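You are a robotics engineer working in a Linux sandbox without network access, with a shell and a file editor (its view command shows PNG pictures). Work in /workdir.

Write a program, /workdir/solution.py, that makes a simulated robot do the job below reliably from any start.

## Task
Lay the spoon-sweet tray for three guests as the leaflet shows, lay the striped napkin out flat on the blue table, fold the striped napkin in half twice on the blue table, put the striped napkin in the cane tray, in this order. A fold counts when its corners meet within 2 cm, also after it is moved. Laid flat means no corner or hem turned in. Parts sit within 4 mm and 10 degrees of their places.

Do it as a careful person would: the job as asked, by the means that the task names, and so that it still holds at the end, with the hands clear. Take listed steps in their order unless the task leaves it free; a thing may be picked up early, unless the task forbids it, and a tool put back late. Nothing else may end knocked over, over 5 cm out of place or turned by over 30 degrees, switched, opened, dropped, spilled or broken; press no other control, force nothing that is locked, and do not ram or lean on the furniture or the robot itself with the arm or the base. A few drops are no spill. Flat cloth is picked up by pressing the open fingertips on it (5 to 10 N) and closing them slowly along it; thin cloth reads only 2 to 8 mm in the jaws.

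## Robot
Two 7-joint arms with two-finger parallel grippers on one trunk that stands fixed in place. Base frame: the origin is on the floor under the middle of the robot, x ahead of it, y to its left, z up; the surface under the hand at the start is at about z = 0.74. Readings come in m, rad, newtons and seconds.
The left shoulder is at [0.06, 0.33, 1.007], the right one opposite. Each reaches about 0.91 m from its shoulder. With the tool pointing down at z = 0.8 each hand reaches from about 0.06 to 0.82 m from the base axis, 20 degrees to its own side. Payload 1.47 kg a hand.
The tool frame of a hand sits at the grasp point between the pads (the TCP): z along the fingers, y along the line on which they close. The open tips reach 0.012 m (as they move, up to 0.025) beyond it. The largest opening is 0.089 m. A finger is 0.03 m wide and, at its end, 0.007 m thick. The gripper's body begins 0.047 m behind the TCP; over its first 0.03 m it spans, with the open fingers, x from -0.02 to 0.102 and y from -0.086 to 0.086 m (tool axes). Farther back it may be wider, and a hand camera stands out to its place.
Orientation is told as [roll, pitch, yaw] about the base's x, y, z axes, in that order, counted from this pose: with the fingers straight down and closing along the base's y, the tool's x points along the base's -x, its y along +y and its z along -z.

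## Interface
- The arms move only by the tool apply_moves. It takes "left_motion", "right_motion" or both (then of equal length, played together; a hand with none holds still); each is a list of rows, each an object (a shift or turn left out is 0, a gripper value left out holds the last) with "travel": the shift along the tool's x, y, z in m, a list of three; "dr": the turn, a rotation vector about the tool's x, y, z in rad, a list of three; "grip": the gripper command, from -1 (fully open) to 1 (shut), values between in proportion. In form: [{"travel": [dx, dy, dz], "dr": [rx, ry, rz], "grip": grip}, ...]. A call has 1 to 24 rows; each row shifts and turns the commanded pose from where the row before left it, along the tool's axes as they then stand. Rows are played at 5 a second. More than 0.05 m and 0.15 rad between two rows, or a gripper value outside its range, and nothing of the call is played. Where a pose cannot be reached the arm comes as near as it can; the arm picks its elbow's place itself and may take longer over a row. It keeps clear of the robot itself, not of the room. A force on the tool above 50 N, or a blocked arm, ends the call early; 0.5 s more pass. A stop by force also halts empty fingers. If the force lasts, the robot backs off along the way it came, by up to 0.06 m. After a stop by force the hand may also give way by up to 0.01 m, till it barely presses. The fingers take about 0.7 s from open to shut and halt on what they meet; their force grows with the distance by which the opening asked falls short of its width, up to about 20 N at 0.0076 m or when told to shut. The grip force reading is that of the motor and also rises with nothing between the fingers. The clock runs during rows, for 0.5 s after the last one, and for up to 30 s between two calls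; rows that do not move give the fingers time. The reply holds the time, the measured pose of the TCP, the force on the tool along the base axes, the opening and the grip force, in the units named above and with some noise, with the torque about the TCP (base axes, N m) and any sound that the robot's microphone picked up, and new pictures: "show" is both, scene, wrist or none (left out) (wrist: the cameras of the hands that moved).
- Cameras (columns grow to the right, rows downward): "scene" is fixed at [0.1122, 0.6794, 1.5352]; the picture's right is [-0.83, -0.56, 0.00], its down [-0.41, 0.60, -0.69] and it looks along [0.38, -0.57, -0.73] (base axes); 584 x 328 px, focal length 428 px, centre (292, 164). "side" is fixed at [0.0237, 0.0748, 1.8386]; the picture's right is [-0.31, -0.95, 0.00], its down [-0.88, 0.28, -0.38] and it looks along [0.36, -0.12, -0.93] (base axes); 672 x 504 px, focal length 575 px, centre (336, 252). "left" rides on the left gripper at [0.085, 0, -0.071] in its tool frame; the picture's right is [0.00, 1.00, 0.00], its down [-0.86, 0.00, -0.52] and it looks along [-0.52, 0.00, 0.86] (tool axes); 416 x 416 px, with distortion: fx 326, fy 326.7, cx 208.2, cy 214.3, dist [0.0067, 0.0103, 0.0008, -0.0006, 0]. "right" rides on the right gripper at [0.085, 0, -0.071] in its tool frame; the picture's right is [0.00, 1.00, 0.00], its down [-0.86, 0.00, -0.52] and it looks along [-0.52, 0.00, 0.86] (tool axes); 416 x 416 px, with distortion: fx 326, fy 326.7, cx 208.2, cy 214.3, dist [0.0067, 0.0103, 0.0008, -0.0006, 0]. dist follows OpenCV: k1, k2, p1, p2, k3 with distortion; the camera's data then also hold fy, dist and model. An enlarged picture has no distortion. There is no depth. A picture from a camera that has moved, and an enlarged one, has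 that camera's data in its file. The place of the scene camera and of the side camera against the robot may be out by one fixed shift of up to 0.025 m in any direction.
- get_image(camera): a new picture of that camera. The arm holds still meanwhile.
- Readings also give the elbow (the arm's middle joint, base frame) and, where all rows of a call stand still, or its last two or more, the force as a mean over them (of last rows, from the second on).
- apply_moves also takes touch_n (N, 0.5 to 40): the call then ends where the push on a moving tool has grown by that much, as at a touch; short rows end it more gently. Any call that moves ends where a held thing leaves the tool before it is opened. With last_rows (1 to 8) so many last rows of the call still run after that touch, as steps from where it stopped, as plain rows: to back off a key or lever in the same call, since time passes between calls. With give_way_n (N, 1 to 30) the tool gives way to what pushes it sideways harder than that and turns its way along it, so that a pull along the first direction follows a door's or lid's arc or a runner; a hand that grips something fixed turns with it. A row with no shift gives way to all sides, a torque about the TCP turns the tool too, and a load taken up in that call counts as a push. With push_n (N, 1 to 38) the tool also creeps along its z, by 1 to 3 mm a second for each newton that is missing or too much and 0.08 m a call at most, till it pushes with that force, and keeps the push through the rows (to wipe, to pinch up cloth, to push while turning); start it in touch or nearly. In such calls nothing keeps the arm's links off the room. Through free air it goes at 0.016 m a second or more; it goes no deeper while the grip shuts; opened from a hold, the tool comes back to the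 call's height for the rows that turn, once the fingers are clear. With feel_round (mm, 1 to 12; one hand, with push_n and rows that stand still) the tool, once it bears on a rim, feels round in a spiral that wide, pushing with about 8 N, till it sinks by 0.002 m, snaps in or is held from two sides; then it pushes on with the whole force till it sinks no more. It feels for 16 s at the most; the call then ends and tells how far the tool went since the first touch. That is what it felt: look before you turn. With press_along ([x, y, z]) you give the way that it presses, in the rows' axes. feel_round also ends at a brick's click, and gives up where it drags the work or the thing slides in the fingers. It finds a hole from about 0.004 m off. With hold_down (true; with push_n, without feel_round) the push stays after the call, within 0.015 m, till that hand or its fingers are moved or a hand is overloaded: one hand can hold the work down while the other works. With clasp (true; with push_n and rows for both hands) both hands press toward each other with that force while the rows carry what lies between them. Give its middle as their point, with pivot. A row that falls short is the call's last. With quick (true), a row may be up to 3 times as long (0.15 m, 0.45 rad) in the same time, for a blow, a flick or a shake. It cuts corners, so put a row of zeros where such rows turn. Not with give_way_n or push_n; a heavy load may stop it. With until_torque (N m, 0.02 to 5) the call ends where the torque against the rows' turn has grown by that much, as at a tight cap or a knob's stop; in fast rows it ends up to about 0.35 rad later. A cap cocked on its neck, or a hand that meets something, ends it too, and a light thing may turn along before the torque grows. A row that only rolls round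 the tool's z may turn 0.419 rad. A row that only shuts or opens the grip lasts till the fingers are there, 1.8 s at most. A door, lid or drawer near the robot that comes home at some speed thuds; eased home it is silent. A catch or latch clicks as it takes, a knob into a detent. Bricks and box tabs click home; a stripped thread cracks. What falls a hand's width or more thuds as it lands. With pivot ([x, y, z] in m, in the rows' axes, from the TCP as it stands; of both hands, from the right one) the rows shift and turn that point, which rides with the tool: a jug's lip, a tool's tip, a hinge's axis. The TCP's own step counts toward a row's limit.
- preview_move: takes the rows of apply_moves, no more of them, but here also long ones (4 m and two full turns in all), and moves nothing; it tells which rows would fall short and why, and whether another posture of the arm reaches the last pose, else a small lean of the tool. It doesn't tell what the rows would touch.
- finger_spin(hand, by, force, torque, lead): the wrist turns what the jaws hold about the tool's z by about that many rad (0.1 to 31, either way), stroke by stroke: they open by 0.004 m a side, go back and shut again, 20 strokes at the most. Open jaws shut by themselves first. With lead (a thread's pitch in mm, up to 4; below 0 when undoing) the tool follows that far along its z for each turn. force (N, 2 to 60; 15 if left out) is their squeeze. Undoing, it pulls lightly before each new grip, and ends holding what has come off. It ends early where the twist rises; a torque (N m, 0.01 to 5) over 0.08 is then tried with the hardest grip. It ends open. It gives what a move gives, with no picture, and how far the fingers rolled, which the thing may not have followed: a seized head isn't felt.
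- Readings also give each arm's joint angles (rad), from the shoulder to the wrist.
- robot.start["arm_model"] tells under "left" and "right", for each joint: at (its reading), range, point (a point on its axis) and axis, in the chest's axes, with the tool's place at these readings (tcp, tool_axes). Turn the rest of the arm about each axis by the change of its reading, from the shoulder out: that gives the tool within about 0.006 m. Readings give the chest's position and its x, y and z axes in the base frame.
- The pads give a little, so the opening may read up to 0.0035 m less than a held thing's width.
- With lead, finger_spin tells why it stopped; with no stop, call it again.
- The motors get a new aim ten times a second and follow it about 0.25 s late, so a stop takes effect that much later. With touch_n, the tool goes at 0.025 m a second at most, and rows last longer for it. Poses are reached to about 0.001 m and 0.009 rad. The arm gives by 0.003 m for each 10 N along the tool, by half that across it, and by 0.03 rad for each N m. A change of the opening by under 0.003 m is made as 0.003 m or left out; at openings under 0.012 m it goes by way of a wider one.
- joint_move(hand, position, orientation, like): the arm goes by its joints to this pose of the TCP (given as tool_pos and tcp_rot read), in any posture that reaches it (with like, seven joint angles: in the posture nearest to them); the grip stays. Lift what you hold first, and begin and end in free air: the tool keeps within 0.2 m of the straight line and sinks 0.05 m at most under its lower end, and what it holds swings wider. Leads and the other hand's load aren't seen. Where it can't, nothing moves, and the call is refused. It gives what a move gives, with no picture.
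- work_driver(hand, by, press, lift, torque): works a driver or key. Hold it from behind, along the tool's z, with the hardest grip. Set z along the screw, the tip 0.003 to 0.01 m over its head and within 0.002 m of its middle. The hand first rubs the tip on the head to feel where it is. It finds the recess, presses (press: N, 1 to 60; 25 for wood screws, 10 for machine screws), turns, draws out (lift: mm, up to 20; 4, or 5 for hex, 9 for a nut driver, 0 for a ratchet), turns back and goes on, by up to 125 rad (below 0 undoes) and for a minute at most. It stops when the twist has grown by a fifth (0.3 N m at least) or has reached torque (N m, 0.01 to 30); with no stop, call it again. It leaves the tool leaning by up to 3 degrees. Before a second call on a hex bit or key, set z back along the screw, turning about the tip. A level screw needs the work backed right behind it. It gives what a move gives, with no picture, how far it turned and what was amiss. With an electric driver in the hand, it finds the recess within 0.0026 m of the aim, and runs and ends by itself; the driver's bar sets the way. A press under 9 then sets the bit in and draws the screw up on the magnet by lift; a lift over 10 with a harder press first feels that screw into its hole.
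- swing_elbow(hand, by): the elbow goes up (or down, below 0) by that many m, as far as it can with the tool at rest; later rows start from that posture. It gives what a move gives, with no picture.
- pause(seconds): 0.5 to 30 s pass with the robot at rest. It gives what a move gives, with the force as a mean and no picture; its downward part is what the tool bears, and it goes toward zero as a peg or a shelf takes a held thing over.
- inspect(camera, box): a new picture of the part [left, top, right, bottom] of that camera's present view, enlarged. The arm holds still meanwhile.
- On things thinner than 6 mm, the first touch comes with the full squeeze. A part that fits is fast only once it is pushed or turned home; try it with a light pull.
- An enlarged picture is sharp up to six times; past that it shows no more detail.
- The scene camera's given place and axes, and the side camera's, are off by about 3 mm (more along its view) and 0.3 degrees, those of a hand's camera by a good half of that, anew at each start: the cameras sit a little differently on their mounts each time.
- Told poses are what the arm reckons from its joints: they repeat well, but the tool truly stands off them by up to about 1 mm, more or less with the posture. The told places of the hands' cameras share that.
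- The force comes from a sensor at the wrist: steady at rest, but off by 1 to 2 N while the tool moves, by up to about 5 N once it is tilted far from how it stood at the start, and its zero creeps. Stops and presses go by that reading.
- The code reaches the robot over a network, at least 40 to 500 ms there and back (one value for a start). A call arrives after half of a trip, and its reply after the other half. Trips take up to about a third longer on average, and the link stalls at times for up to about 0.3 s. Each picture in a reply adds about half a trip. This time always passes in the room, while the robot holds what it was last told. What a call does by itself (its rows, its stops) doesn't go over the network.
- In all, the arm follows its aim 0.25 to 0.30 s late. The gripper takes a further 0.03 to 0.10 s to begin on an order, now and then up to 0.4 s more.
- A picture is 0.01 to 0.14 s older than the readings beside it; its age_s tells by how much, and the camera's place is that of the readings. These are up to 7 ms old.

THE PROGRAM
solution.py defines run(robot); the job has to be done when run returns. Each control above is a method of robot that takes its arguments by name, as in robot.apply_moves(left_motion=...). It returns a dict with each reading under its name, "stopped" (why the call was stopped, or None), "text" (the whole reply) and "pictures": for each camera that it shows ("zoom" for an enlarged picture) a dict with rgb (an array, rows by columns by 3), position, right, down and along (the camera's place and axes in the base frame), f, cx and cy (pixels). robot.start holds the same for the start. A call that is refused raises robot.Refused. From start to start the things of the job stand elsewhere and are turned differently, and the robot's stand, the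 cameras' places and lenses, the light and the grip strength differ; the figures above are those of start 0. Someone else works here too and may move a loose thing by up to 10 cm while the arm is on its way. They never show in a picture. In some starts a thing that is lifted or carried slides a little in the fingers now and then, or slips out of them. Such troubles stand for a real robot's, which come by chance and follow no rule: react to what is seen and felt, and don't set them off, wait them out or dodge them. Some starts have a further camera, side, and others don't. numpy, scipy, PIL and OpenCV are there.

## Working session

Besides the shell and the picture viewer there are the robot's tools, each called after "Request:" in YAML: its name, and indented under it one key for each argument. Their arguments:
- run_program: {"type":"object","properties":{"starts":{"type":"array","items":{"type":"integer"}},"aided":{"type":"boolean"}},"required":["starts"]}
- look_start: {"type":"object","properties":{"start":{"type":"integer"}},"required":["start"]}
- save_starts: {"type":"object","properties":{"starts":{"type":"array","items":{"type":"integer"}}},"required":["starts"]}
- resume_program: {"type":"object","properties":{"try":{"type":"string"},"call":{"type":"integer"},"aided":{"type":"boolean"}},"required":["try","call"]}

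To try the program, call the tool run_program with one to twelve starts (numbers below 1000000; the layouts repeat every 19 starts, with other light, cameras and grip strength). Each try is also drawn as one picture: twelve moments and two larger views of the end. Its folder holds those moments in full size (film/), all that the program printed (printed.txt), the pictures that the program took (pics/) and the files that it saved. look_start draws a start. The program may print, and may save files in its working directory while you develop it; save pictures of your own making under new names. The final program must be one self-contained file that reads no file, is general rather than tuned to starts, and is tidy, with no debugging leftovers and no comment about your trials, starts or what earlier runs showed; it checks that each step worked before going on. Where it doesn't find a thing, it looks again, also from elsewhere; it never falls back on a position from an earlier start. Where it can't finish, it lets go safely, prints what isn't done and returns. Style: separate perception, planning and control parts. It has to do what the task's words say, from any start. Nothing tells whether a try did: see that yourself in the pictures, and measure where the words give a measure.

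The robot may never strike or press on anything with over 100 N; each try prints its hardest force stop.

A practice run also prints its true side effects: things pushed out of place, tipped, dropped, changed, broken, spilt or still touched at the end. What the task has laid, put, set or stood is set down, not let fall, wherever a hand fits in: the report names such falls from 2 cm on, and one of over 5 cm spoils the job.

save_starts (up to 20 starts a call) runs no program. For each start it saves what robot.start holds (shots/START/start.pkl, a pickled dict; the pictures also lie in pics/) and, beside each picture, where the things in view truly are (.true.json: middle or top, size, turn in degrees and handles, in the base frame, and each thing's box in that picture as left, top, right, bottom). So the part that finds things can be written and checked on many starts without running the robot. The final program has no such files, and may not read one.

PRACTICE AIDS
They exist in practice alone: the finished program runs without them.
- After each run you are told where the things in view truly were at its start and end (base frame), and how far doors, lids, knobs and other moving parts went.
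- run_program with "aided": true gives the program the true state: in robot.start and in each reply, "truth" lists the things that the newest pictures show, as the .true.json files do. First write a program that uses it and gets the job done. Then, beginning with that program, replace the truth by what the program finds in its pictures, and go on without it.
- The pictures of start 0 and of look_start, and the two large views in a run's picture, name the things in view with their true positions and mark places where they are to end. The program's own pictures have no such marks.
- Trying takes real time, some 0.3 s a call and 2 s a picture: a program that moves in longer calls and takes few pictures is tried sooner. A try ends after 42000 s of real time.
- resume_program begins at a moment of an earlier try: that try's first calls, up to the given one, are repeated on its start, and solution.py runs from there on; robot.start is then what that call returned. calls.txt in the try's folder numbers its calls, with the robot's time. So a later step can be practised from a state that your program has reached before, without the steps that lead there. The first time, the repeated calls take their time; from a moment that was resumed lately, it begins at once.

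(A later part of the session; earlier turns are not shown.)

```bash
cd /workdir/dev; cat p3b_napkin.py
```

```text
FINGERTIP = patch(np.linspace(-0.014, 0.014, 15), np.linspace(0.0005, 0.0065, 4))
STOW_OPENING = 0.06
PRESS_OPENING = 0.07
WIPE_OPENINGS = np.linspace(0.01, 0.066, 12)
TIP_LENGTH = 0.025
LEAN = 0.5
SCOOP_YAW, SCOOP_LEAN, SCOOP_OPENING, SCOOP_HEIGHT = 0.45, 0.9, 0.085, 0.009
HALF_DIAGONAL = NAPKIN_SIDE / 4 * np.sqrt(2)
HANGING_DIAGONAL = 0.166


@dataclass
class Style:
    """A way to pinch: a light push well inside the edge takes the top layer alone, a firm one takes all.
    `cover` is the share of each fingertip that lies on the cloth; `turn` turns the jaws from across a hem to along it."""
    opening: float
    push: float
    cover: float = 1.0
    inset: float = 0.0
    turn: float = 0.0


PLAIN = Style(0.038, 6, 0.55)
OTHER_STYLES = [Style(0.038, 3, inset=0.004), Style(0.038, 4, 0.5, turn=np.pi / 2), PLAIN,
                Style(0.044, 3, inset=0.025), Style(0.05, 7, inset=0.012)]
FOLD_STYLE = Style(0.037, 7, inset=0.008)
WIDER_TO_SPREAD = 0.016


def plan_site(table, solids):
    """Where the napkin can lie flat with room round it and in reach of both hands."""
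    ground, grid = Grid((0.05, -0.75), (0.95, 0.55), 0.002), Grid((0.3, -0.5), (0.7, 0.3), 0.004)
    free = 0.01 - table.gap(ground.xy)
    for solid in solids:
        free = np.minimum(free, solid.gap(ground.xy) - 0.2 * np.clip(solid.lift + solid.kind.height - 0.04, 0, 0.12))
    steps, best = np.linspace(-0.5, 0.5, 14) * NAPKIN_SIDE, None
    for yaw in np.arange(-0.4, 0.7, 0.05):
        site = Thing(NAPKIN, np.zeros(2), yaw)
        room = ground.read(free, grid.xy[:, :, None] + site.outward(patch(steps, steps))).min(-1)
        reach = np.ones(grid.shape)
        for hand, end in itertools.product(HANDS, (-1, 1)):
            out = np.linalg.norm(grid.xy + site.outward((end * 0.13, SIDE[hand] * 0.12)) - SHOULDER[hand][:2], axis=-1)
            reach = np.minimum(reach, np.minimum(0.70 - out, out - 0.24))
        merit = np.minimum(room, 0.03) + 0.05 * room + 0.2 * np.minimum(reach, 0.1) + np.minimum(reach, 0.02) - 0.02 * abs(yaw)
        cell = np.unravel_index(merit.argmax(), grid.shape)
        if best is None or merit[cell] > best[0]:
            best = merit[cell], Thing(NAPKIN, grid.xy[cell], yaw)
    return best[1]


def overview_pose(hand, spot, distance, turn=0.0):
    """A pose that looks straight down on a spot, or at a slant where that is out of reach."""
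    yaw = bearing(spot - SHOULDER[hand][:2]) + np.pi + turn
    poses = [viewing_pose(lifted(spot, 0), distance, yaw, slant, 0.1) for slant in (0.1, 0.0, 0.2, -0.1, 0.3, -0.2, -0.35)]
    return max(poses, key=lambda pose: min(reach_margin(hand, pose), 0.02))


def plan_pivot(site, solids):
    """The spot near the site where the napkin has room to turn round."""
    spots = site.xy + patch(*[np.arange(-0.08, 0.081, 0.004)] * 2)
    room = np.min([solid.gap(spots) for solid in solids], 0) - NAPKIN_SIDE / np.sqrt(2)
    return spots[(np.minimum(room, 0.012) - 0.1 * np.linalg.norm(spots - site.xy, axis=1)).argmax()]


def folding_place(site):
    """Where the napkin is to lie between its folds: near its site, and well before the right shoulder."""
    return np.array([site.xy[0] - 0.02, np.clip(site.xy[1], -0.24, -0.17)])


def near_edge(table, y):
    """The point of the table's near edge at a y."""
    track = patch(np.arange(0, 0.7, 0.001), y)
    return track[np.argmax(table.gap(track) < 0)]


def has_drop(table):
    """Whether cloth can hang down between the table and the robot's stand."""
    return near_edge(table, -0.2)[0] > STAND_FRONT + 0.055


def scooping_place(table):
    """The point of the table's edge, beside the robot's stand, where a finger can get under the folded napkin."""
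    return near_edge(table, np.clip(table.corners()[:, 1].min() + 0.085, STAND_END - 0.08, STAND_END - 0.053))


def lane(table):
    """The places by which the folded napkin's middle gets past the right shoulder."""
    x = max(scooping_place(table)[0] + 0.11, 0.32)
    return [np.array([x + 0.01, -0.27]), np.array([x, -0.42])]


@dataclass
class Handle:
    """A point of the folded napkin's outline, the way from there into the napkin, how far it can jut out
    over the table's edge without drooping, how high the lower finger lifts it, and the length that the jaws take."""
    xy: np.ndarray
    inward: float
    overhang: float
    heave: float
    bite: float

    def point(self, inward, height):
        return lifted(self.xy + inward * heading(self.inward), height)


def end_handle(cloth, spine, length):
    """The end of the napkin that is folded once, beside its open corners. The open side has a known length,
    and is on the left for one who looks into the napkin."""
    near, far = sorted(cloth.corners_toward(spine + np.pi), key=lambda corner: corner @ heading(spine + np.pi / 2))
    inward = bearing(far - near)
    return Handle(far - turn2(inward) @ (length, 0.019), inward, 0.025, 0.015, 0.022)


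def corner_handle(cloth, spines):
    """The open corner of the napkin that is folded twice."""
    box, inward = cloth.box(), cloth.diagonal(spines[0] + wrap(spines[1] - spines[0]) / 2)
    return Handle(box.xy - np.hypot(*box.kind.half) * heading(inward), inward, 0.041, 0.007, 0.033)


def plan_shift(basket, site, pivot, table, solids):
    """The shortest way to slide the cane tray well clear of where the napkin is to lie, to turn, and to be scooped up."""
    shifts = [length * heading(angle) for length in np.arange(0, 0.45, 0.01) for angle in np.arange(-2.4, 0.8, 0.1)]
    strip, square = (scooping_place(table) + turn2(SCOOP_YAW) @ (ahead, -0.02) for ahead in (0.1, 0.168))
    circles = [(pivot, NAPKIN_SIDE / np.sqrt(2)), (strip, 0.56 * NAPKIN_SIDE), (square, HALF_DIAGONAL),
               *((xy, HALF_DIAGONAL) for xy in np.linspace(*lane(table), 4))]

    def room(shift):
        halfway, end = (Thing(BASKET, basket.xy + part * shift, basket.yaw) for part in (0.5, 1.0))
        edge = np.vstack([halfway.corners(), end.corners()])
        return min(site.gap(end.corners()).min() - 0.07, *(end.gap(xy) - radius - 0.02 for xy, radius in circles),
                   2 * (0.03 - table.gap(edge).max()), 0.72 - dist(end.xy, SHOULDER["right"][:2]),
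                   *(solid.gap(edge).min() - 0.01 for solid in solids), 0.0)

    return max(shifts, key=room)


def toward_home(basket, home, napkin):
    """The place on the cane tray's way home before it comes too near to the middle of the napkin, folded twice."""
    way = np.linspace(basket.xy, home, 30)
    return [basket.xy, *itertools.takewhile(lambda xy: replace(basket, xy=xy).gap(napkin) > HALF_DIAGONAL + 0.015, way)][-1]


def rim_grasp(basket, shift, solids, stripes):
    """The pose with the jaws astride a wall of the cane tray that is best in reach before and after a shift,
    and clear of the napkin if that lies inside."""
    def merit(pose):
        ends = [pose, pose.moved(shift)]
        return (min(*(reach_margin("right", end) for end in ends), 0.04) - 0.03 * abs(unit(pose.xy - basket.xy) @ turn2(np.pi / 2) @ unit(shift))
                + min(clearance(ends, hand_points(0.03), solids).min(), 0.02) + (min(stripes.gap(pose.xy), 0.03) if stripes else 0))

    return max((Pose(lifted(basket.xy + 0.092 * heading(wall), 0.037), wall + turn)
                for wall in basket.yaw + np.arange(4) * np.pi / 2 for turn in (-np.pi / 2, np.pi / 2)), key=merit)


def fingertips_at(hand, xy, height, yaw, lean):
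    """The pose with the shut fingertips at a point, leaning along the arm as far as its reach asks for."""
    out, best = unit(xy - SHOULDER[hand][:2]), None
    for extra in sorted(np.linspace(-0.7, 0.7, 15), key=abs) if height > 0.03 else (0.0,):
        pose = Pose([0, 0, 0], yaw, lean + extra * out)
        pose = pose.at(lifted(xy, height) - TIP_LENGTH * pose.R[:, 2])
        margin = reach_margin(hand, pose)
        if best is None or margin > best[0]:
            best = margin, pose
        if margin > 0.008:
            break
    return best[1]


@dataclass
class Line:
    """The level line between the hands' fingertips. Its yaw is the way ahead, with the left hand on the left;
    `tilt` leans the fingers that way. A line without span is one hand's place."""
    middle: np.ndarray
    yaw: float
    span: float
    height: float = 0.0
    tilt: float = 0.0

    @staticmethod
    def between(left, right):
        return Line((left + right) / 2, bearing(left - right) - np.pi / 2, dist(left, right))

    def end(self, hand):
        return self.middle + SIDE[hand] * self.span / 2 * heading(self.yaw + np.pi / 2)

    def moved(self, ahead, height, tilt=0.0):
        return replace(self, middle=self.middle + ahead * heading(self.yaw), height=height, tilt=tilt)

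    def pose(self, hand, turn):
        return fingertips_at(hand, self.end(hand), self.height, self.yaw + turn, self.tilt * heading(self.yaw))


def hoist(first, last):
    """Lines that lead from the table up to where the cloth hangs, rising before they go across."""
    return [replace(first, middle=first.middle + (last.middle - first.middle) * t ** 1.5, yaw=first.yaw + (last.yaw - first.yaw) * t ** 1.5,
                    height=first.height + (last.height - first.height) * np.sin(t * np.pi / 2), tilt=last.tilt * t ** 1.5)
            for t in np.linspace(0, 1, 7)[1:]]


def touching_down(last, way, length, run, dip=0.008):
    """The two lines between which hanging cloth first touches the table, while it is already on its way."""
    lower = last.moved(-way * (length - dip + run - 0.007), length - dip)
    return [lower.moved(-way * 2.3 * (dip + 0.014), length + 0.014), lower]


def drape(last, way, length, run, dip=0.008):
    """Lines along which cloth of a length, hanging from the hands, is drawn onto the table in the way ahead (1)
    or back (-1), and is drawn on by `run` to straighten it."""
    return touching_down(last, way, length, run, dip) + [
        last.moved(-way * 0.035, 0.035, last.tilt), last.moved(0, last.height + 0.012, last.tilt), last]


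def over_edge(table, last, length, aside=0.0):
    """Lines along which cloth of a length is lowered beyond the table's near edge and drawn up over it.
    Its hem then never meets the table end on, and what was bent under is pulled straight.
    Where only a slot is left between the table and the robot's stand, the hem is dipped into that:
    between the shoulders if the hands are as high as these."""
    yaw = last.yaw + wrap(table.yaw - last.yaw, np.pi / 2)
    track = last.middle - np.outer(np.arange(0, 0.6, 0.002), heading((yaw + last.yaw) / 2 + aside))
    edge, radius = replace(last, middle=track[np.argmax(table.gap(track) > 0)], yaw=yaw), length - 0.035
    if has_drop(table):
        entry, steps = edge, ((-0.025, 0.02), (-0.025, -0.035))
    else:
        entry = replace(edge, middle=np.array([STAND_FRONT + 0.009, last.span / 2 - 0.14 if length > 0.15 else edge.middle[1]]))
        steps = ((-0.036, 0.025), (-0.021, -0.008), (-0.001, -0.03), (0.035, -0.04))
    return [*(entry.moved(ahead, length + up, -LEAN) for ahead, up in steps),
            *(edge.moved(radius * np.sin(angle), radius * np.cos(angle), -LEAN) for angle in (0.4, 0.9)),
            last.moved(-0.035, 0.035, last.tilt), last.moved(0, last.height + 0.012, last.tilt), last]


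def room_along(lines, solids):
    """The least distance from the solids of cloth that hangs or trails from a row of lines."""
    across = np.array([np.linspace(line.end("left"), line.end("right"), 10) for line in lines])
    return min(solid.gap(np.linspace(across[:-1], across[1:], 8)).min() for solid in solids)


def room_to_land(lines, solids):
    """The room that cloth has on the last stretch of its way, and before that, where it may brush the fork block."""
    return min(room_along(lines[-5:], solids), room_along(lines, [solid for solid in solids if solid.kind is not BLOCK]) + 0.025)


@dataclass
class Pinch:
    """Where open jaws press on the cloth, and how the hand moves while they shut."""
    xy: np.ndarray
    closing: np.ndarray
    style: Style
    shift: np.ndarray = (0.0, 0.0)

    def pose(self, hand):
        return fingertips_at(hand, self.xy, 0.0, bearing(self.closing) + np.pi / 2, np.zeros(2))

    def shift_to_open(self, hand, pose, wider):
        """How the hand moves from a pose while the jaws open again, wider than they were at first."""
        return -turn2(pose.yaw - self.pose(hand).yaw) @ self.shift * (1 + wider / self.style.opening)


def pinch_near(cloth, xy, closing, style):
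    """The spot nearest to a point at which both open fingertips lie on the cloth."""
    spots = xy + patch(*[np.arange(-0.07, 0.07, 0.0015)] * 2)
    axes = np.array([turn2(np.pi / 2) @ closing, closing])
    tips = [spots[:, None] + side * (FINGERTIP + (0, style.opening / 2)) @ axes for side in (-1, 1)]
    covered = np.min([(cloth.grid.read(cloth.inside, tip) > style.inset).mean(1) for tip in tips], 0)
    return spots[(np.linalg.norm(spots - xy, axis=1) + np.maximum(style.cover - covered, 0)).argmin()]


@dataclass
class Carry:
    """Cloth is pinched, taken up along some lines and laid down along others; `turns` are the tools' yaws on a line."""
    pinches: dict
    turns: dict
    up: list
    down: list
    margin: float

    def start_pose(self, hand):
        return self.pinches[hand].pose(hand)

    def poses(self, lines):
        return {hand: [line.pose(hand, turn) for line in lines] for hand, turn in self.turns.items()}


def plan_carry(pinches, first, up, down, solids):
    """Turns each tool the way round that leaves the most room to its joints, to the things about and to the other arm."""
    options, best = {hand: [] for hand in pinches}, None
    for (hand, pinch), sign in itertools.product(pinches.items(), (1, -1)):
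        pinch = replace(pinch, closing=sign * pinch.closing)
        turn = bearing(pinch.closing) + np.pi / 2 - first.yaw
        poses = [pinch.pose(hand)] + [line.pose(hand, turn) for line in up + down]
        twists = np.array([arm_posture(hand, pose)[2] for pose in poses])
        swept = poses[:1] + [a.mix(b, t) for a, b in zip(poses, poses[1:]) for t in np.arange(1, 0, -0.03 / max(dist(a.p, b.p), 0.03))]
        swept.append(poses[0].moved(pinch.shift))
        opened = poses[-1].moved(pinch.shift_to_open(hand, poses[-1], WIDER_TO_SPREAD))
        margin = min(*(reach_margin(hand, pose) for pose in poses), 2 - np.abs(np.diff(twists)).max(initial=0),
                     clearance(swept, hand_points(pinch.style.opening), solids).min() - 0.002,
                     clearance([opened], hand_points(pinch.style.opening + WIDER_TO_SPREAD), solids)[0])
        options[hand].append((pinch, turn, poses, margin, np.abs(twists - np.pi).max()))
    for choice in itertools.product(*options.values()):
        chosen, turns, tracks, margins, twists = zip(*choice)
        apart = [arms_apart(dict(zip(pinches, poses))) - 0.004 for poses in zip(*tracks) if len(poses) == 2]
        margin = min([*margins, *apart])
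        merit = min(margin, 0.015) - 0.001 * sum(twists)
        if best is None or merit > best[0]:
            best = merit, Carry(dict(zip(pinches, chosen)), dict(zip(pinches, turns)), up, down, margin)
    return best[1]


def plan_tug(cloth, tip, style, hanging, site, solids):
    """One hand draws a tip of the napkin across its site: low over the table, or with a length of it hanging."""
    across = turn2(np.pi / 2) @ tip.outward
    pinch, carries = Pinch(pinch_near(cloth, tip.xy, across, replace(style, cover=style.cover ** 2)), across, style), []
    first = Line(pinch.xy, bearing(tip.outward), 0.0)
    for swing, radius in itertools.product((1.1, 1.4, 0.7, 1.8, 0.0, -0.7, -1.4, -1.8, 2.4, -2.4), (0.14, 0.1)):
        last = Line(site.xy + radius * heading(first.yaw + swing), first.yaw + (1 if hanging else 0.6) * swing, 0.0, 0.006)
        down = drape(last, 1, hanging, 0.0) if hanging else [replace(last, height=0.025), last]
        up = hoist(first, down[0]) if hanging else [replace(first, height=0.025)]
        carries.append(plan_carry({"right": pinch}, first, up, down, solids))
        if hanging:
            carries[-1].margin = min(carries[-1].margin, 0.3 * (room_along(down, solids) - 0.03))
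        if carries[-1].margin > 0.008:
            break
    return max(carries, key=lambda carry: carry.margin)


def hem_pinches(cloth, hem, style):
    """Pinches that plough up the ends of a hem, the line that the hands then hold,
    the way ahead (1) or back (-1) that leads out of the napkin, and how much of it will hang."""
    way, pinches = -np.sign((cloth.centre - hem.middle) @ heading(hem.yaw)), {}
    for hand in HANDS:
        inward = -way * heading(hem.yaw + way * SIDE[hand] * style.turn)
        pinches[hand] = Pinch(pinch_near(cloth, hem.end(hand), inward, style), inward, style, inward * style.opening / 2)
    first = Line.between(*(pinches[hand].xy + pinches[hand].shift for hand in HANDS))
    return pinches, first, way, NAPKIN_SIDE - style.opening * np.cos(style.turn) - style.inset - 0.005


def plan_spreading(cloth, left, right, style, site, table, solids):
    """Both hands take two tips, let the napkin hang from them, and draw it onto its site:
    over the table's edge if they hold its far side."""
    (pinches, first, way, hanging), carries = hem_pinches(cloth, Line.between(left.xy, right.xy), style), []
    last = Line(site.outward((way * (hanging - NAPKIN_SIDE / 2), 0)), first.yaw + wrap(site.yaw - first.yaw), first.span, 0.004)
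    landings = [over_edge(table, last, hanging, aside) for aside in (0.0, -0.2, 0.2) if way > 0]
    landings += [drape(replace(last, middle=last.middle + aside * heading(last.yaw + np.pi / 2)), way, hanging, run)
                 for run, aside in ((0.04, 0.0), (0.02, 0.0), (0.0, 0.0), (0.0, 0.025))]
    for down in landings:
        widest = [replace(line, span=NAPKIN_SIDE + 0.006) for line in down]
        carries.append(plan_carry(pinches, first, hoist(first, down[0]), widest, solids))
        if down[0].tilt:
            carries[-1].margin = min(carries[-1].margin, room_to_land(widest, solids))
        if carries[-1].margin > (0.002 if down[0].tilt else 0.008):
            break
    return max(carries, key=lambda carry: carry.margin)


@dataclass
class Stroke:
    """The poses through which one hand goes while its fingertips press on the napkin."""
    hand: str
    poses: list
    margin: float


def plan_wipe(flaw, solids):
    """As the jaws open, one finger keeps pressing on its spot and the other skims outward over a flaw."""
    anchor, wipes = lifted(flaw.xy - max(0.073, 2 * flaw.depth + 0.025) * flaw.outward, 0.001), []
    for hand, side in itertools.product(HANDS[::-1], (1, -1)):
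        poses = []
        for opening in WIPE_OPENINGS:
            lean = flaw.outward * np.arcsin(0.0016 / (opening + 0.007))
            pose = Pose([0, 0, 0], bearing(side * flaw.outward) - np.pi / 2, lean)
            poses.append(pose.at(anchor - pose.R @ (0.0, -side * (opening / 2 + 0.007), tip_length(opening))))
        margin = min(*(room_alone(hand, pose.moved(up=up)) for pose in poses[::len(poses) - 1] for up in (0.0, 0.05)),
                     *(clearance([pose], hand_points(opening), solids)[0] for pose, opening in zip(poses, WIPE_OPENINGS)))
        wipes.append(Stroke(hand, poses, margin))
    return max(wipes, key=lambda wipe: min(wipe.margin, 0.01))


def plan_sliding(stops, table, solids):
    """Open jaws press on the napkin's middle and take it through stops, each a place and the turn up to there."""
    strokes = []
    for hand, yaw in itertools.product(HANDS[::-1], np.arange(8) * np.pi / 4):
        poses = [Pose(lifted(xy, tip_length(PRESS_OPENING)), yaw + turned) for xy, turned in stops]
        twists = np.array([arm_posture(hand, pose)[2] for pose in poses])
        fingertips = poses[-1].xy + np.vstack([side * (FINGERTIP + (0, PRESS_OPENING / 2)) for side in (-1, 1)]) @ turn2(poses[-1].yaw).T
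        strokes.append(Stroke(hand, poses, min(*(room_alone(hand, pose) for pose in poses), 2 - np.abs(np.diff(twists)).max(),
                                               clearance(poses, hand_points(PRESS_OPENING), solids).min(),
                                               0.005 - table.gap(fingertips).max())))
    return max(strokes, key=lambda stroke: min(stroke.margin, 0.02))


def turning_at(xy, turn):
    """Stops that turn the napkin on the spot."""
    return [(xy, turn * part) for part in np.linspace(0, 1, 8)]


def edge_merit(cloth, a, b):
    """How likely two tips are the ends of one of the napkin's hems."""
    length, ahead = dist(a.xy, b.xy), turn2(np.pi / 2) @ unit(b.xy - a.xy)
    across = (cloth.outline - a.xy) @ ahead
    beyond = min(across.max(), -across.min())
    if length < 0.12:
        return -np.inf
    return (sum(tip.likeness + 0.5 * min(tip.turn, 1.4) for tip in (a, b)) - 25 * beyond
            - (20 if cloth.share > 0.8 else 6) * max(NAPKIN_SIDE - 0.005 - length, 0) - 30 * max(length - NAPKIN_SIDE - 0.012, 0))


def is_among(tip, spots):
    return any(dist(tip.xy, spot) < 0.07 for spot in spots)


def choose_tug(cloth, shunned, first):
    """The tip to draw out with one hand: at first the one nearest to the robot, later a true corner at none of the shunned spots."""
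    return max(cloth.tips(), key=lambda tip: min(tip.turn, 1.0) + 2 * tip.likeness * (not first) - is_among(tip, shunned)
               - (8 if first else 3) * dist(tip.xy, (0.2, 0.0)))


def choose_spreading(cloth, shunned, stuck, style, site, table, solids):
    """The carry by the likeliest hem that both hands reach, rather one that ends at none of the shunned spots,
    least of all at two if the work is stuck; and the turn of the napkin that would bring a much better hem to the front."""
    def merit(pair):
        old = [is_among(tip, shunned) for tip in pair]
        return edge_merit(cloth, *pair) - 0.3 * sum(old) - 3 * (stuck and all(old))

    pairs = sorted((pair for pair in itertools.permutations(cloth.tips(), 2) if merit(pair) > -0.5), key=merit, reverse=True)
    if not pairs:
        return None, 0.0
    best = Line.between(*(tip.xy for tip in pairs[0]))
    turn = wrap(site.yaw - best.yaw - np.pi * ((cloth.centre - best.middle) @ heading(best.yaw) < 0))
    gain = 0.25 if cloth.share > 0.7 else 2.0
    for left, right in pairs:
        if abs(wrap(Line.between(left.xy, right.xy).yaw - site.yaw)) < 2.1:
            carry = plan_spreading(cloth, left, right, style, site, table, solids)
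            note('EDGE', left, right, merit((left, right)), carry.margin, 'best', merit(pairs[0]))
            if carry.margin > -0.002:
                return carry, turn * (merit(pairs[0]) > merit((left, right)) + gain)
    return None, turn * (stuck or merit(pairs[0]) > gain - 0.5)


def plan_flip(cloth, flaw, site, solids):
    """Both hands let the napkin hang by a hem far from a flaw, lay its lower part down on its face,
    and the rest back over that."""
    corners, carries = cloth.corners(), []
    hems = [Line.between(corners[k], corners[k - step]) for k in range(4) for step in (1, 3)]
    for hem, shift in itertools.product(hems, patch((0.0, -0.04, 0.04), (0.02, -0.01))):
        if dist(hem.middle, flaw.xy) > 0.22 and abs(wrap(hem.yaw - site.yaw)) < 2.2:
            pinches, first, way, hanging = hem_pinches(cloth, replace(hem, span=hem.span - 0.008), PLAIN)
            middle, upper = Line(site.outward(shift), first.yaw + wrap(site.yaw - first.yaw), first.span), hanging - 0.17
            turning = middle.moved(-way * 0.115, upper + 0.004)
            down = touching_down(turning.moved(-way * upper, 0), -way, hanging, 0.04) + [
                turning, middle.moved(-way * 0.03, 0.03), middle.moved(0, 0.018), middle.moved(0, 0.008)]
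            carries.append(plan_carry(pinches, first, hoist(first, down[0]), down, solids))
            if carries[-1].margin > 0.006:
                break
    return max(carries, key=lambda carry: carry.margin, default=None)


def middle_line(cloth):
    """The line to fold the napkin along that faces the robot best, and the length of the halves."""
    corners = cloth.frame()
    middles = (corners + np.roll(corners, -1, 0)) / 2
    lines = [(Line.between(middles[k], middles[k - 2]), dist(middles[k - 1], middles[k - 3]) / 2) for k in range(4)]
    return min(lines, key=lambda option: abs(wrap(option[0].yaw - 0.2)))


def plan_fold(cloth, site, table, solids):
    """Both hands pinch up the ends of a middle line, let the halves hang together,
    and draw them onto the table: over its edge where there is room for that."""
    (line, length), best = middle_line(cloth), None
    first, hanging = replace(line, span=line.span - 2 * FOLD_STYLE.inset), length - FOLD_STYLE.opening / 2
    pinches = {hand: Pinch(first.end(hand), heading(first.yaw), FOLD_STYLE) for hand in HANDS}
    options = itertools.product((True, False), (0.0, 0.25, 0.5), patch(np.arange(-0.09, 0.07, 0.03), np.arange(-0.06, 0.1, 0.03)))
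    for by_edge, yaw, shift in sorted(options, key=lambda option: (not option[0], 2 * option[1] + 10 * np.linalg.norm(option[2]))):
        middle = Line(folding_place(site) + shift, first.yaw + wrap(yaw - first.yaw), first.span - 0.003)
        half = Thing(Kind("napkin", (length / 2, line.span / 2), 0.0, 0.0), middle.middle, middle.yaw)
        last = middle.moved(hanging - length / 2, 0.008, -LEAN)
        down = over_edge(table, last, hanging) if by_edge else drape(last, 1, hanging, 0.02)
        raised = replace(first, height=hanging + 0.055)
        up = [raised, *hoist(raised, replace(down[0], height=raised.height))[1::2]]
        margin = min(-table.gap(half.corners()).max() - 0.01, room_to_land(up[1:] + down, solids) - 0.015,
                     *(solid.gap(half.corners()).min() - 0.01 for solid in solids))
        if best and margin <= best.margin:
            continue
        carry = plan_carry(pinches, first, up, down, solids)
        carry.margin = min(carry.margin, margin)
        if best is None or carry.margin > best.margin:
            best = carry
        if best.margin > 0.003:
            break
    return best


def scoop_pose(point, yaw, lean, opening=0.0):
    """The pose with the jaws one over the other, the lower fingertip at a point, and the fingers leaning the way of `yaw`."""
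    pose = Pose([0, 0, 0], yaw + np.pi / 2, lean * heading(yaw))
    return pose.at(point - pose.R @ (0.0, opening / 2, tip_length(opening)))


def plan_scoop(handle):
    """Poses that take the lower fingertip down outside of a handle that juts out, in under it, and up with it."""
    under = handle.overhang - 0.012
    return [scoop_pose(handle.point(inward, height), handle.inward, SCOOP_LEAN, SCOOP_OPENING) for inward, height in
            ((-0.022, 0.07), (-0.022, -0.045), (under, -0.045), (under, -0.002), (under + 0.0028, handle.heave), (handle.bite, SCOOP_HEIGHT))]


def plan_turnover(handle, length):
    """Poses that turn one end of a length of cloth over onto the other, without pulling on the half that stays."""
    free = length / 2 - handle.bite + 0.0035
    return [scoop_pose(handle.point(handle.bite + on * free, SCOOP_HEIGHT + up * free), handle.inward, lean) for on, up, lean in
            ((0.29, 0.38, 0.6), (0.62, 0.6, 0.3), (0.96, 0.72, 0.0), (1.4, 0.48, -0.25), (1.82, 0.19, -0.55), (2.0, 0.066, -0.7))]


def plan_hoisting(handle):
    """Poses that lift the napkin by its corner without drawing it over the table's edge."""
    return [scoop_pose(handle.point(handle.bite + HANGING_DIAGONAL * (1 - np.cos(angle)),
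                                    SCOOP_HEIGHT + HANGING_DIAGONAL * (np.sin(angle) + 0.1 * angle ** 2)),
                       handle.inward, SCOOP_LEAN * (1 - angle / 2)) for angle in np.linspace(0.3, 1.5, 5)]


def plan_stowing(basket, solids, length=HANGING_DIAGONAL):
    """The napkin, hanging by its open corner, is laid on a corner of the cane tray's rim and drawn in along the diagonal."""
    strokes = []
    for yaw in basket.yaw + (np.arange(4) + 0.5) * np.pi / 2:
        ahead = np.append(heading(yaw), 0.0)
        rim, middle = lifted(basket.xy, basket.kind.height) + 0.126 * ahead, lifted(basket.xy, 0.0)
        poses = [scoop_pose(rim + 0.012 * ahead + (length + up) * UP, yaw, 0.2) for up in (0.025, -0.012)]
        poses += [scoop_pose(rim + (length - 0.012) * (np.cos(angle) * UP - np.sin(angle) * ahead), yaw, 0.2 + 0.4 * angle)
                  for angle in (0.4, 0.8, 1.2)]
        poses += [scoop_pose(middle - (length - HALF_DIAGONAL - short) * ahead + height * UP, yaw, 0.75)
                  for short, height in ((0.018, 0.04), (0.004, 0.02))]
        twists = np.array([arm_posture("right", pose)[2] for pose in poses])
        strokes.append(Stroke("right", poses, min(*(room_alone("right", pose) for pose in poses), 2 - np.abs(np.diff(twists)).max(),
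                                                  clearance(poses, hand_points(0.0), solids).min())))
    return max(strokes, key=lambda stroke: min(stroke.margin, 0.03) - 0.003 * abs(wrap(stroke.poses[0].yaw - np.pi / 2 - SCOOP_YAW)))


def plan_fetching(stripes, basket, site, solids):
    """One hand lifts the napkin out of the cane tray by any part, and draws it onto its site."""
    xy = basket.outward(np.clip(basket.inward(stripes.xy), -0.04, 0.04))
    first = Line(xy, bearing(site.xy - xy), 0.0)
    down = drape(Line(site.xy + 0.08 * heading(first.yaw), first.yaw, 0.0, 0.006), 1, 0.18, 0.0)
    pinch = Pinch(xy, heading(basket.yaw), Style(0.05, 10))
    return plan_carry({"right": pinch}, first, [replace(first, height=0.25)], down, solids)
```

```bash
cd /workdir/dev; cat p4_control.py p9_run.py; cat xv.py; cat xloop.py; cat debug.py; cat build.py
```

```text
# ======================================================================================
# Control
# ======================================================================================

ROW_TIME = 0.2
ROWS_PER_CALL = 24
ROW_TURN = 0.14
STILL = {"travel": [0.0, 0.0, 0.0]}
HOVER = 0.095


def grip_command(opening):
    return float(np.clip(1 - 2 * opening / MAX_OPENING, -1, 1))


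def row_between(a, b):
    return {"travel": (a.R.T @ (b.p - a.p)).tolist(), "dr": Rotation.from_matrix(a.R.T @ b.R).as_rotvec().tolist()}


class Arms:
    """Moves the hands along straight stretches and keeps the newest readings."""

    def __init__(self, robot):
        self.robot = robot
        self.readings = robot.start

    def pose(self, hand):
        p = np.array(self.readings[hand + "_tool_pos"])
        R = Rotation.from_euler("xyz", self.readings[hand + "_tcp_rot"]).as_matrix() @ TOOL_DOWN
        last_joint = self.readings[hand + "_joint angles"][6] * (1 if hand == "left" else -1)
        return Pose.from_axes(p, R, bearing(p - 0.2 * R[:, 2] - SHOULDER[hand]) + np.pi + last_joint)

    def opening(self, hand):
        return self.readings[hand + "_width"]

    def squeeze(self, hand):
        return self.readings[hand + "_grip_force"]

    def force(self, hand):
        return np.array(self.readings[hand + "_ft_force"])

    def play(self, rows, **options):
        """Plays rows and tells how the call ended: done, touch, lost, short or blocked."""
        self.readings = self.robot.apply_moves(**{hand + "_motion": r for hand, r in rows.items()}, **options)
        stopped = self.readings["stopped"]
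        if stopped:
            return "touch" if "as was asked" in stopped else "lost" if "held" in stopped else "blocked"
        return "short" if "out of reach" in self.readings["text"] else "done"

    def rows(self, ways, speed, opening=None):
        """Rows of equal number that take each hand through its poses."""
        tracks = {hand: [self.pose(hand)] for hand in ways}
        for goals in zip(*ways.values()):
            goals = {hand: wound(hand, goal) for hand, goal in zip(ways, goals)}
            steps = 1
            for hand, b in goals.items():
                a = tracks[hand][-1]
                steps = max(steps, dist(a.p, b.p) / (speed * ROW_TIME),
                            (abs(b.yaw - a.yaw) + dist(a.lean, b.lean)) / ROW_TURN)
            steps = int(np.ceil(steps))
            for hand, b in goals.items():
                a = tracks[hand][-1]
                tracks[hand] += [a.mix(b, (i + 1) / steps) for i in range(steps)]
        grip = {} if opening is None else {"grip": grip_command(opening)}
        return {hand: [dict(row_between(a, b), **grip) for a, b in zip(track, track[1:])] for hand, track in tracks.items()}

    def follow(self, ways, speed=0.22, opening=None, **options):
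        rows = self.rows(ways, speed, opening)
        count = len(next(iter(rows.values())))
        for first in range(0, count, ROWS_PER_CALL):
            outcome = self.play({hand: r[first:first + ROWS_PER_CALL] for hand, r in rows.items()}, **options)
            if outcome != "done":
                return outcome
        return "done"

    def follow_through(self, ways, speed):
        """Follows ways also on from where a call ended early, since the jaws' hold on thin cloth is not always felt."""
        lead = next(iter(ways))
        while ways[lead] and self.follow(ways, speed) not in ("done", "blocked"):
            note('TRACE', self.readings['stopped'])
            nearest = np.argmin([dist(pose.p, self.pose(lead).p) for pose in ways[lead]])
            ways = {hand: way[max(nearest, 1):] for hand, way in ways.items()}

    def go(self, hand, *poses, **options):
        return self.follow({hand: poses}, **options)

    def settle(self, hand, pose, point=(0.0, 0.0, 0.0), tolerance=0.0004):
        """Takes out what the joints' friction leaves of a move, judged at a point that rides with the tool."""
        for _ in range(4):
            now = self.pose(hand)
            off = pose.p + pose.R @ point - now.p - now.R @ point
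            if np.linalg.norm(off * [1, 1, 0.3]) < tolerance:
                break
            self.go(hand, now.at(now.p + off))

    def set_opening(self, hands, opening, rows=2, **options):
        """Opens or shuts the jaws evenly over a number of rows."""
        ramps = {hand: np.linspace(grip_command(self.opening(hand)), grip_command(opening), rows + 1)[1:]
                 for hand in hands}
        return self.play({hand: [{"grip": float(g)} for g in ramp] for hand, ramp in ramps.items()}, **options)

    def rest(self, seconds=0.5):
        self.readings = self.robot.pause(seconds=seconds)

    def raise_elbow(self, hand):
        """Swings the elbow back over the line from shoulder to hand if it has drifted aside."""
        pose = self.pose(hand)
        ahead = unit((pose.p - 0.247 * pose.R[:, 2] - SHOULDER[hand])[:2])
        elbow = np.array(self.readings[hand + "_elbow"]) - SHOULDER[hand]
        if abs(ahead[0] * elbow[1] - ahead[1] * elbow[0]) > 0.06:
            try:
                self.readings = self.robot.swing_elbow(hand=hand, by=0.15)
            except self.robot.Refused:
                pass

    def unwind(self, hand):
        """Where the shoulder has wound up, brings it back with the hand staying where it is, high in free air."""
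        joints, pose = list(self.readings[hand + "_joint angles"]), self.pose(hand)
        if abs(joints[2]) > 0.6:
            joints[:3] = -SIDE[hand] * bearing(arm_links(hand, pose)[0]), 0.0, 0.0
            joints[4] = 0.0
            try:
                self.readings = self.robot.joint_move(hand=hand, position=self.readings[hand + "_tool_pos"],
                                                      orientation=self.readings[hand + "_tcp_rot"], like=joints)
            except self.robot.Refused:
                pass
            note('UNWIND', hand, self.readings[hand + "_joint angles"])

    def picture(self, hand, box=None):
        if box:
            return self.robot.inspect(camera=hand, box=box)["pictures"]["zoom"]
        return self.robot.get_image(camera=hand)["pictures"][hand]


class Setback(Exception):
    """An attempt that failed in a way that another one may mend."""


def persist(complaint, step, *arguments, attempts=6):
    """Repeats a step after each setback, and gives up with the complaint in the end."""
    for _ in range(attempts):
        try:
            return step(*arguments)
        except Setback as setback:
            note('SETBACK', setback)
            reason = setback
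    raise Trouble(f"{complaint}: {reason}")


class Bench:
    """The arms, their cameras and the scene: looking, and getting about."""

    def __init__(self, robot):
        self.arms, self.scene = Arms(robot), Scene()
        self.mounts = {hand: np.zeros(6) for hand in HANDS}
        self.tints = {hand: TABLE_TINT for hand in HANDS}
        self.calibrated = set()

    def look(self, hand, box=None):
        arms = self.arms
        view = View(arms.picture(hand, box), hand, arms.pose(hand), arms.opening(hand), self.mounts[hand], self.tints[hand])
        self.tints[hand] = view.tint
        return view

    def travel(self, hand, goal, opening=None, load=np.zeros((0, 3))):
        """Takes a hand, with the points of its load, over whatever stands in between."""
        arms = self.arms
        body = np.vstack([hand_points(arms.opening(hand) if opening is None else opening), load])
        for attempt in range(3):
            if attempt:
                arms.raise_elbow(hand)
                arms.go(hand, arms.pose(hand).moved(0.02 * unit(EASY_REACH[hand] - arms.pose(hand).xy), 0.005), speed=0.06)
            route = plan_route(hand, arms.pose(hand), goal, body, self.scene.solids())
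            if opening is not None and route[0].height > arms.pose(hand).height + 0.005:
                arms.go(hand, route[0])
            if arms.go(hand, *route, opening=opening) != "short" or dist(arms.pose(hand).p, goal.p) < 0.01:
                break

    def park(self, hand):
        if dist(self.arms.pose(hand).p, PARKED[hand].p) > 0.02:
            self.travel(hand, PARKED[hand])
        self.arms.unwind(hand)

    def take_turn(self, hand):
        """Clears the table for one hand."""
        self.park(HANDS[hand == "left"])

    def survey(self):
        """Looks the whole table over with both hands, from other places again while something is missing."""
        arms = self.arms
        arms.follow({hand: [arms.pose(hand).at_height(0.36)] for hand in HANDS})
        arms.follow({hand: [survey_pose(hand, SURVEY_SPOTS[hand][0], 0.1)] for hand in HANDS}, opening=MAX_OPENING)
        for shift, slant in ((0.0, 0.1), (0.06, -0.1)):
            views = []
            for hand in HANDS:
                arms.raise_elbow(hand)
                for spot in SURVEY_SPOTS[hand]:
                    arms.go(hand, survey_pose(hand, np.add(spot, shift), slant))
                    views.append(self.look(hand))
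                arms.go(hand, PARKED[hand])
            if self.scene.survey(views, strays=shift > 0):
                break
        note('survey', [(t.kind.name, t.xy, round(t.yaw, 2), round(t.score, 2)) for t in self.scene.standing()])

    def calibrate(self, hand, tray):
        """Finds how a hand's camera truly sits, from views of a tray with the tool turned on the spot."""
        if hand in self.calibrated:
            return
        views = []
        for pose in calibration_poses(hand, tray, self.scene.solids()):
            self.travel(hand, pose, MAX_OPENING)
            view, before = self.look(hand), tray.xy
            if self.scene.refresh(view, tray):
                views = (views if dist(before, tray.xy) < 0.009 else []) + [view.without(self.scene.upright())]
        if len(views) >= 3:
            mount = np.zeros(6)
            found = fit(views, tray, (0.008, 0.004, 0.002, 0.002), mount=mount)
            note('mount', hand, mount * 1000, found.score)
            if found.score > 0.7 and np.linalg.norm(mount[:3]) < 0.006:
                tray.xy, tray.yaw, self.mounts[hand] = found.xy, found.yaw, mount
                self.calibrated.add(hand)

    def let_go(self, hand, opening):
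        """Opens the jaws and draws them up off what they held."""
        arms = self.arms
        arms.set_opening([hand], opening, rows=4)
        arms.go(hand, arms.pose(hand).moved(up=0.04), speed=0.08)
        arms.go(hand, arms.pose(hand).moved(up=HOVER - 0.04))

    def stand_down(self):
        """Lowers whatever the hands still hold until it rests, lets go of it, and clears the table."""
        arms = self.arms
        for hand in HANDS:
            if arms.squeeze(hand) > 4 and arms.opening(hand) > 0.001:
                arms.go(hand, arms.pose(hand).at_height(0.03), speed=0.02, touch_n=4)
                self.let_go(hand, arms.opening(hand) + 0.015)
        for hand in HANDS:
            self.park(hand)


def run(robot):
    bench, steps = Bench(robot), ["the tray is not laid", "the napkin is not laid flat, folded and stowed"]
    try:
        bench.survey()
        tray = TrayLayer(bench)
        tray.lay()
        steps.pop(0)
        NapkinFolder(bench, tray.straighten_forks).tidy_away()
        tray.straighten_forks()
    except (Trouble, robot.Refused) as trouble:
        print(f"Not done: {', and '.join(steps)} ({trouble}).")
    finally:
        bench.stand_down()
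# whole-job testbed with truth logging (works unaided too)
def truth_of(robot, name): return [t for t in robot.truth or [] if t['name'] == name and 'centre' in t]
AIDED = lambda r: bool(r.start.get('truth'))
def forks(self, tag):
    r = self.arms.robot
    if not AIDED(r): return
    r.get_image(camera='scene'); tr = truth_of(r, 'serving tray')
    if not tr: return note('FORKS', tag, 'unseen')
    T = Thing(TRAY, np.array(tr[0]['centre'][:2]), np.radians(tr[0]['yaw']))
    note('FORKS', tag, T.xy, sorted(('x%.0f y%.1f yaw%.0f tilt%d' % (*(1000 * (T.inward(t['centre']) - RACK_AT)), wrap(t['yaw'] - tr[0]['yaw'], 180), t['tilt'])) for t in truth_of(r, 'sweet fork') if T.gap(t['centre']) < 0 and t['centre'][2] < 0.815))
def tell(F, tag, fresh=True):
    r = F.arms.robot
    if not AIDED(r): return
    if fresh: r.get_image(camera='right')
    t = [t for t in r.truth or [] if t['name'] == 'striped napkin']
    if not t: return note('SNAP', tag, r.n, 'unseen')
    C = np.array(t[0]['own_corners']); p = F.arms.pose('right'); w = F.arms.opening('right'); D = (C - p.p) @ p.R - (0, w / 2, tip_length(w))
    note('SNAP', tag, r.n, '|'.join('%4.0f %4.0f %4.0f' % tuple(-1000 * d[::-1]) for d in D) if fresh else '', 'E%.0f' % (1000 * max(dist(u, v) for u in C for v in C)), 'w%.1f' % (1000 * w))
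_wuf, _view, _lay, _stowed = NapkinFolder.work_upper_finger, NapkinFolder.view, NapkinFolder.lay_in_basket, lies_stowed
def _w(self, opening, rows):
    _wuf(self, opening, rows)
    if not opening: tell(self, 'shut%d' % len(self.spines))
def _timed_view(self):
    if _time.time() - _T0 > LIMIT + 600 * bool(self.spines): raise Trouble('time')
    return _view(self)
_F = []
def lies_stowed(view, scene):
    ok = _stowed(view, scene); tell(_F[0], 'laid %s' % ok, False); return ok
NapkinFolder.work_upper_finger, NapkinFolder.view = _w, _timed_view
_tidy, _straight = NapkinFolder.tidy_away, TrayLayer.straighten_forks
def _tidy2(self):
    _F.append(self); r = self.arms.robot; note('TRAY DONE', r.n, 'edge', near_edge(self.scene.table, -0.2)); r.tag = 'cloth'
    try: _tidy(self); note('NAPKIN DONE', _time.time() - _T0)
    except Trouble as t: note('TROUBLE', t); raise
def _straight2(self):
    _straight(self); forks(self, 'end')
NapkinFolder.tidy_away, TrayLayer.straighten_forks = _tidy2, _straight2
LIMIT = 68 * 60
def _ticket():
    import os
    for i in range(100):
        try: os.close(os.open('/workdir/dev/tickets/%d' % i, os.O_CREAT | os.O_EXCL)); return i
        except FileExistsError: pass
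TK = _ticket(); VS, VT = TK % 2, TK // 2 % 2
_eh, _ps = end_handle, plan_scoop
def end_handle(*a): return replace(_eh(*a), bite=0.022) if VS else _eh(*a)
def plan_scoop(handle):
    P = _ps(handle)
    if VS and handle.bite < 0.03: P[4] = scoop_pose(handle.point(handle.overhang - 0.009, 0.015), handle.inward, SCOOP_LEAN, SCOOP_OPENING)
    return P
if VT:
    def plan_turnover(handle, length):
        free = length / 2 - handle.bite + 0.0035
        return [scoop_pose(handle.point(handle.bite + on * free, SCOOP_HEIGHT + up * free), handle.inward, lean) for on, up, lean in
                ((0.29, 0.38, 0.6), (0.62, 0.6, 0.3), (0.96, 0.72, 0.0), (1.4, 0.48, -0.25), (1.82, 0.19, -0.55), (2.0, 0.066, -0.7))]
_stow = NapkinFolder.stow
def _stow2(self, cloth):
    if _time.time() - _T0 > 56 * 60: return _stow(self, cloth)
    note('ALL DONE'); self.nearly_flat = 0; self.give_up_folds(cloth); raise Setback('again')
NapkinFolder.stow = _stow2
def _forks_only(self):
    note('VARIANT scoop', VS, 'turn', VT)
    if TK < 9: return
    for slot in self.fork_order(): persist("a fork is not in the rack", self.stand_fork, slot)
    self.straighten_forks()
    for slot, way in ((SLOTS[2], 1), (SLOTS[0], -1)):
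        hand = self.fork_holds[slot].plan.hand; self.bench.take_turn(hand); self.bench.travel(hand, self.rocking_pose(slot).moved(up=0.04), ROCKING_OPENING)
        pose = self.rocking_pose(slot).moved(up=-0.006); self.arms.go(hand, pose); self.arms.set_opening([hand], 0.002, rows=6)
        self.arms.go(hand, pose.moved(0.0085 * way * heading(self.scene.tray.yaw)), speed=0.01, touch_n=4); self.arms.set_opening([hand], ROCKING_OPENING, rows=6); self.bench.let_go(hand, ROCKING_OPENING)
    forks(self, 'forced'); self.straighten_forks()
TrayLayer.lay = _forks_only
_init = NapkinFolder.__init__
def _init2(self, bench, check): _init(self, bench, lambda: None)
NapkinFolder.__init__ = _init2

# ---- debug wrapper (not in the final program)
import pickle as _pk, time as _time, builtins as _bi, traceback as _tb
_log = open('log.txt', 'w'); _T0 = _time.time()
def note(*a):
    if a and a[0] == 'HANG':
        if OPT.get('watch'):
            r = a[1]; A = Arms(r); A.readings = r.last; m = (A.pose('left').p + A.pose('right').p) / 2 - [0, 0, 0.14]; p = _SPY[0].start0
            d = m - p['position']; u = p['cx'] + p['f'] * (d @ p['right']) / (d @ p['along']); v = p['cy'] + p['f'] * (d @ p['down']) / (d @ p['along'])
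            try: r.inspect(camera='scene', box=[int(max(u - 85, 0)), int(max(v - 85, 0)), int(min(u + 85, 584)), int(min(v + 85, 328))]); note('SNAP hang', r.n)
            except Exception as e: note(e)
        return
    if a and a[0] == 'CLOTH':
        c = a[1]; t = [t for t in _SPY[0].truth or [] if t['name'] == 'striped napkin']; C = np.array(t[0]['own_corners']) if t else None
        return note('SNAP view', a[2], 'share %.2f' % c.share, 'box', np.round(2000 * np.sort(c.box().kind.half)).astype(int), 'd', round(1000 * c.flaw().depth),
                    *(['T', t[0]['lies_open'], [round(dist(C[i], C[j]) * 1000) for i, j in ((0, 1), (1, 2), (2, 3), (3, 0), (0, 2), (1, 3))], 'z', np.round((C[:, 2] - .74) * 1000).astype(int)] if t else []))
    with np.printoptions(precision=4, suppress=True, linewidth=200):
        _bi.print(*[round(x, 4) if isinstance(x, float) else x for x in a], file=_log); _log.flush()
Pose.__repr__ = lambda s: 'P(%.4f %.4f h%.4f y%.2f l%.2f,%.2f)' % (s.p[0], s.p[1], s.p[2]-TABLE_Z, s.yaw, *s.lean)
class Spy:
    def __init__(s, robot):
        s._r = robot; s.start = robot.start; s.Refused = robot.Refused; s.n = 0; s.last = robot.start; s.truth = robot.start.get('truth'); s.tag = ''; s.start0 = robot.start.get('pictures', {}).get('scene')
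    def __getattr__(s, name):
        f = getattr(s._r, name)
        def call(**kw):
            rep = f(**kw); s.n += 1
            import sys
            fr = sys._getframe(1); chain = []
            while fr and len(chain) < 9: chain.append(fr.f_code.co_name); fr = fr.f_back
            chain = [c for c in chain if c not in ('play', 'follow', 'go', 'picture', 'run', '_run', '<module>', '_run_code', '_run_module_as_main','<listcomp>','<genexpr>')][:3]
            if 'time_s' in rep:
                s.last = rep; A = Arms(s); A.readings = rep
                hs = [h for h in HANDS if h + '_motion' in kw or kw.get('hand') == h] or (list(HANDS) if name == 'pause' else [])
                ex = [l[:30]+'..'+l[-80:] if 'reach' in l else l[:75] for l in rep['text'].split('\n') if not l.startswith(('time_s','left_','right_','chest','left joints','right joints','stops so'))]
                ex = ['touch' if 'force on the tool changed' in e else e for e in ex]
                note('  #%d t%.0f/%.0f %s' % (s.n, rep['time_s'], _time.time()-_T0, '<'.join(chain)), *['%s %r F%s w%.4f g%.0f' % (h[0].upper(), A.pose(h), str(rep[h+'_ft_force']).replace(' ',''), rep[h+'_width'], rep[h+'_grip_force']) for h in hs], *ex)
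            for k, p in rep.get('pictures', {}).items():
                s.truth = rep.get('truth')
                _pk.dump(dict(p, truth=rep.get('truth'), camera=kw.get('camera'), box=kw.get('box'), readings={a: b for a, b in s.last.items() if a.startswith(('left_', 'right_', 'time'))}, chain=chain), open('c%03d.pkl' % s.n, 'wb'))
                nap = [t for t in rep.get('truth') or [] if t['name'] == 'striped napkin']
                note('  #%d pic %s %s' % (s.n, kw.get('camera'), '<'.join(chain)), *([str(nap[0]['own_corners']).replace(' ',''), nap[0]['lies_open']] if nap and s.tag == 'cloth' else []))
            return rep
        return call
_refresh = Scene.refresh
def _spy_refresh(self, view, thing, held=(), **kw):
    masked = view.without([o for o in (*self.upright(), *held) if o is not thing]); before = (thing.xy, thing.yaw)
    r = _refresh(self, view, thing, held, **kw)
    n = _SPY[0].n; _pk.dump(dict(n=n, kind=thing.kind.name, before=before, after=(thing.xy, thing.yaw), lift=thing.lift, clear=np.packbits(masked.clear), eye=view.eye, axes=view.axes, ok=r), open('f%03d_%s.pk' % (n, thing.kind.name[-4:]), 'wb'))
    return r
Scene.refresh = _spy_refresh
_align = Scene.align_tray
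def _spy_align(self, view, landmark, *held):
    masked = view.without([*self.upright(), *held]); b = self.tray.xy; r = _align(self, view, landmark, *held); n = _SPY[0].n
    _pk.dump(dict(n=n, kind=landmark.kind.name, radius=landmark.kind.radius, before=(landmark.xy, landmark.yaw), after=(landmark.xy + self.tray.xy - b, landmark.yaw), lift=0, clear=np.packbits(masked.clear), eye=view.eye, axes=view.axes, ok=r), open('f%03d_align.pk' % n, 'wb'))
    return r
Scene.align_tray = _spy_align
_SPY = []
_run = run
def run(robot):
    try:
        _SPY.append(Spy(robot)); return _run(_SPY[0])
    except Exception:
        note(_tb.format_exc()); raise

Tip.__repr__ = lambda s: 'Tip(%.3f %.3f t%.1f l%.2f)' % (*s.xy, s.turn, s.likeness)
Line.__repr__ = lambda s: 'Line(%.3f %.3f y%.2f s%.3f h%.3f)' % (*s.middle, s.yaw, s.span, s.height)
def ticket():
    import os
    for i in range(100):
        try: os.close(os.open('/workdir/dev/tickets/%d' % i, os.O_CREAT | os.O_EXCL)); return i
        except FileExistsError: pass
def save(name, *things):
    _pk.dump(things, open(name, 'wb'))
import sys,glob,re
args=sys.argv[1:]
src=''.join(open(f).read() for f in sorted(glob.glob('/workdir/dev/p[0-9]*.py'),key=lambda f:f.replace('_','0')))
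if 'final' in args:
    src=re.sub(r'(?m)^\s*note\(.*\)\n','',src)
else:
    for a in args: src+='\n'+open(a).read()
    src+=open('/workdir/dev/debug.py').read()
open('/workdir/solution.py','w').write(src)
compile(src,'solution.py','exec')
```

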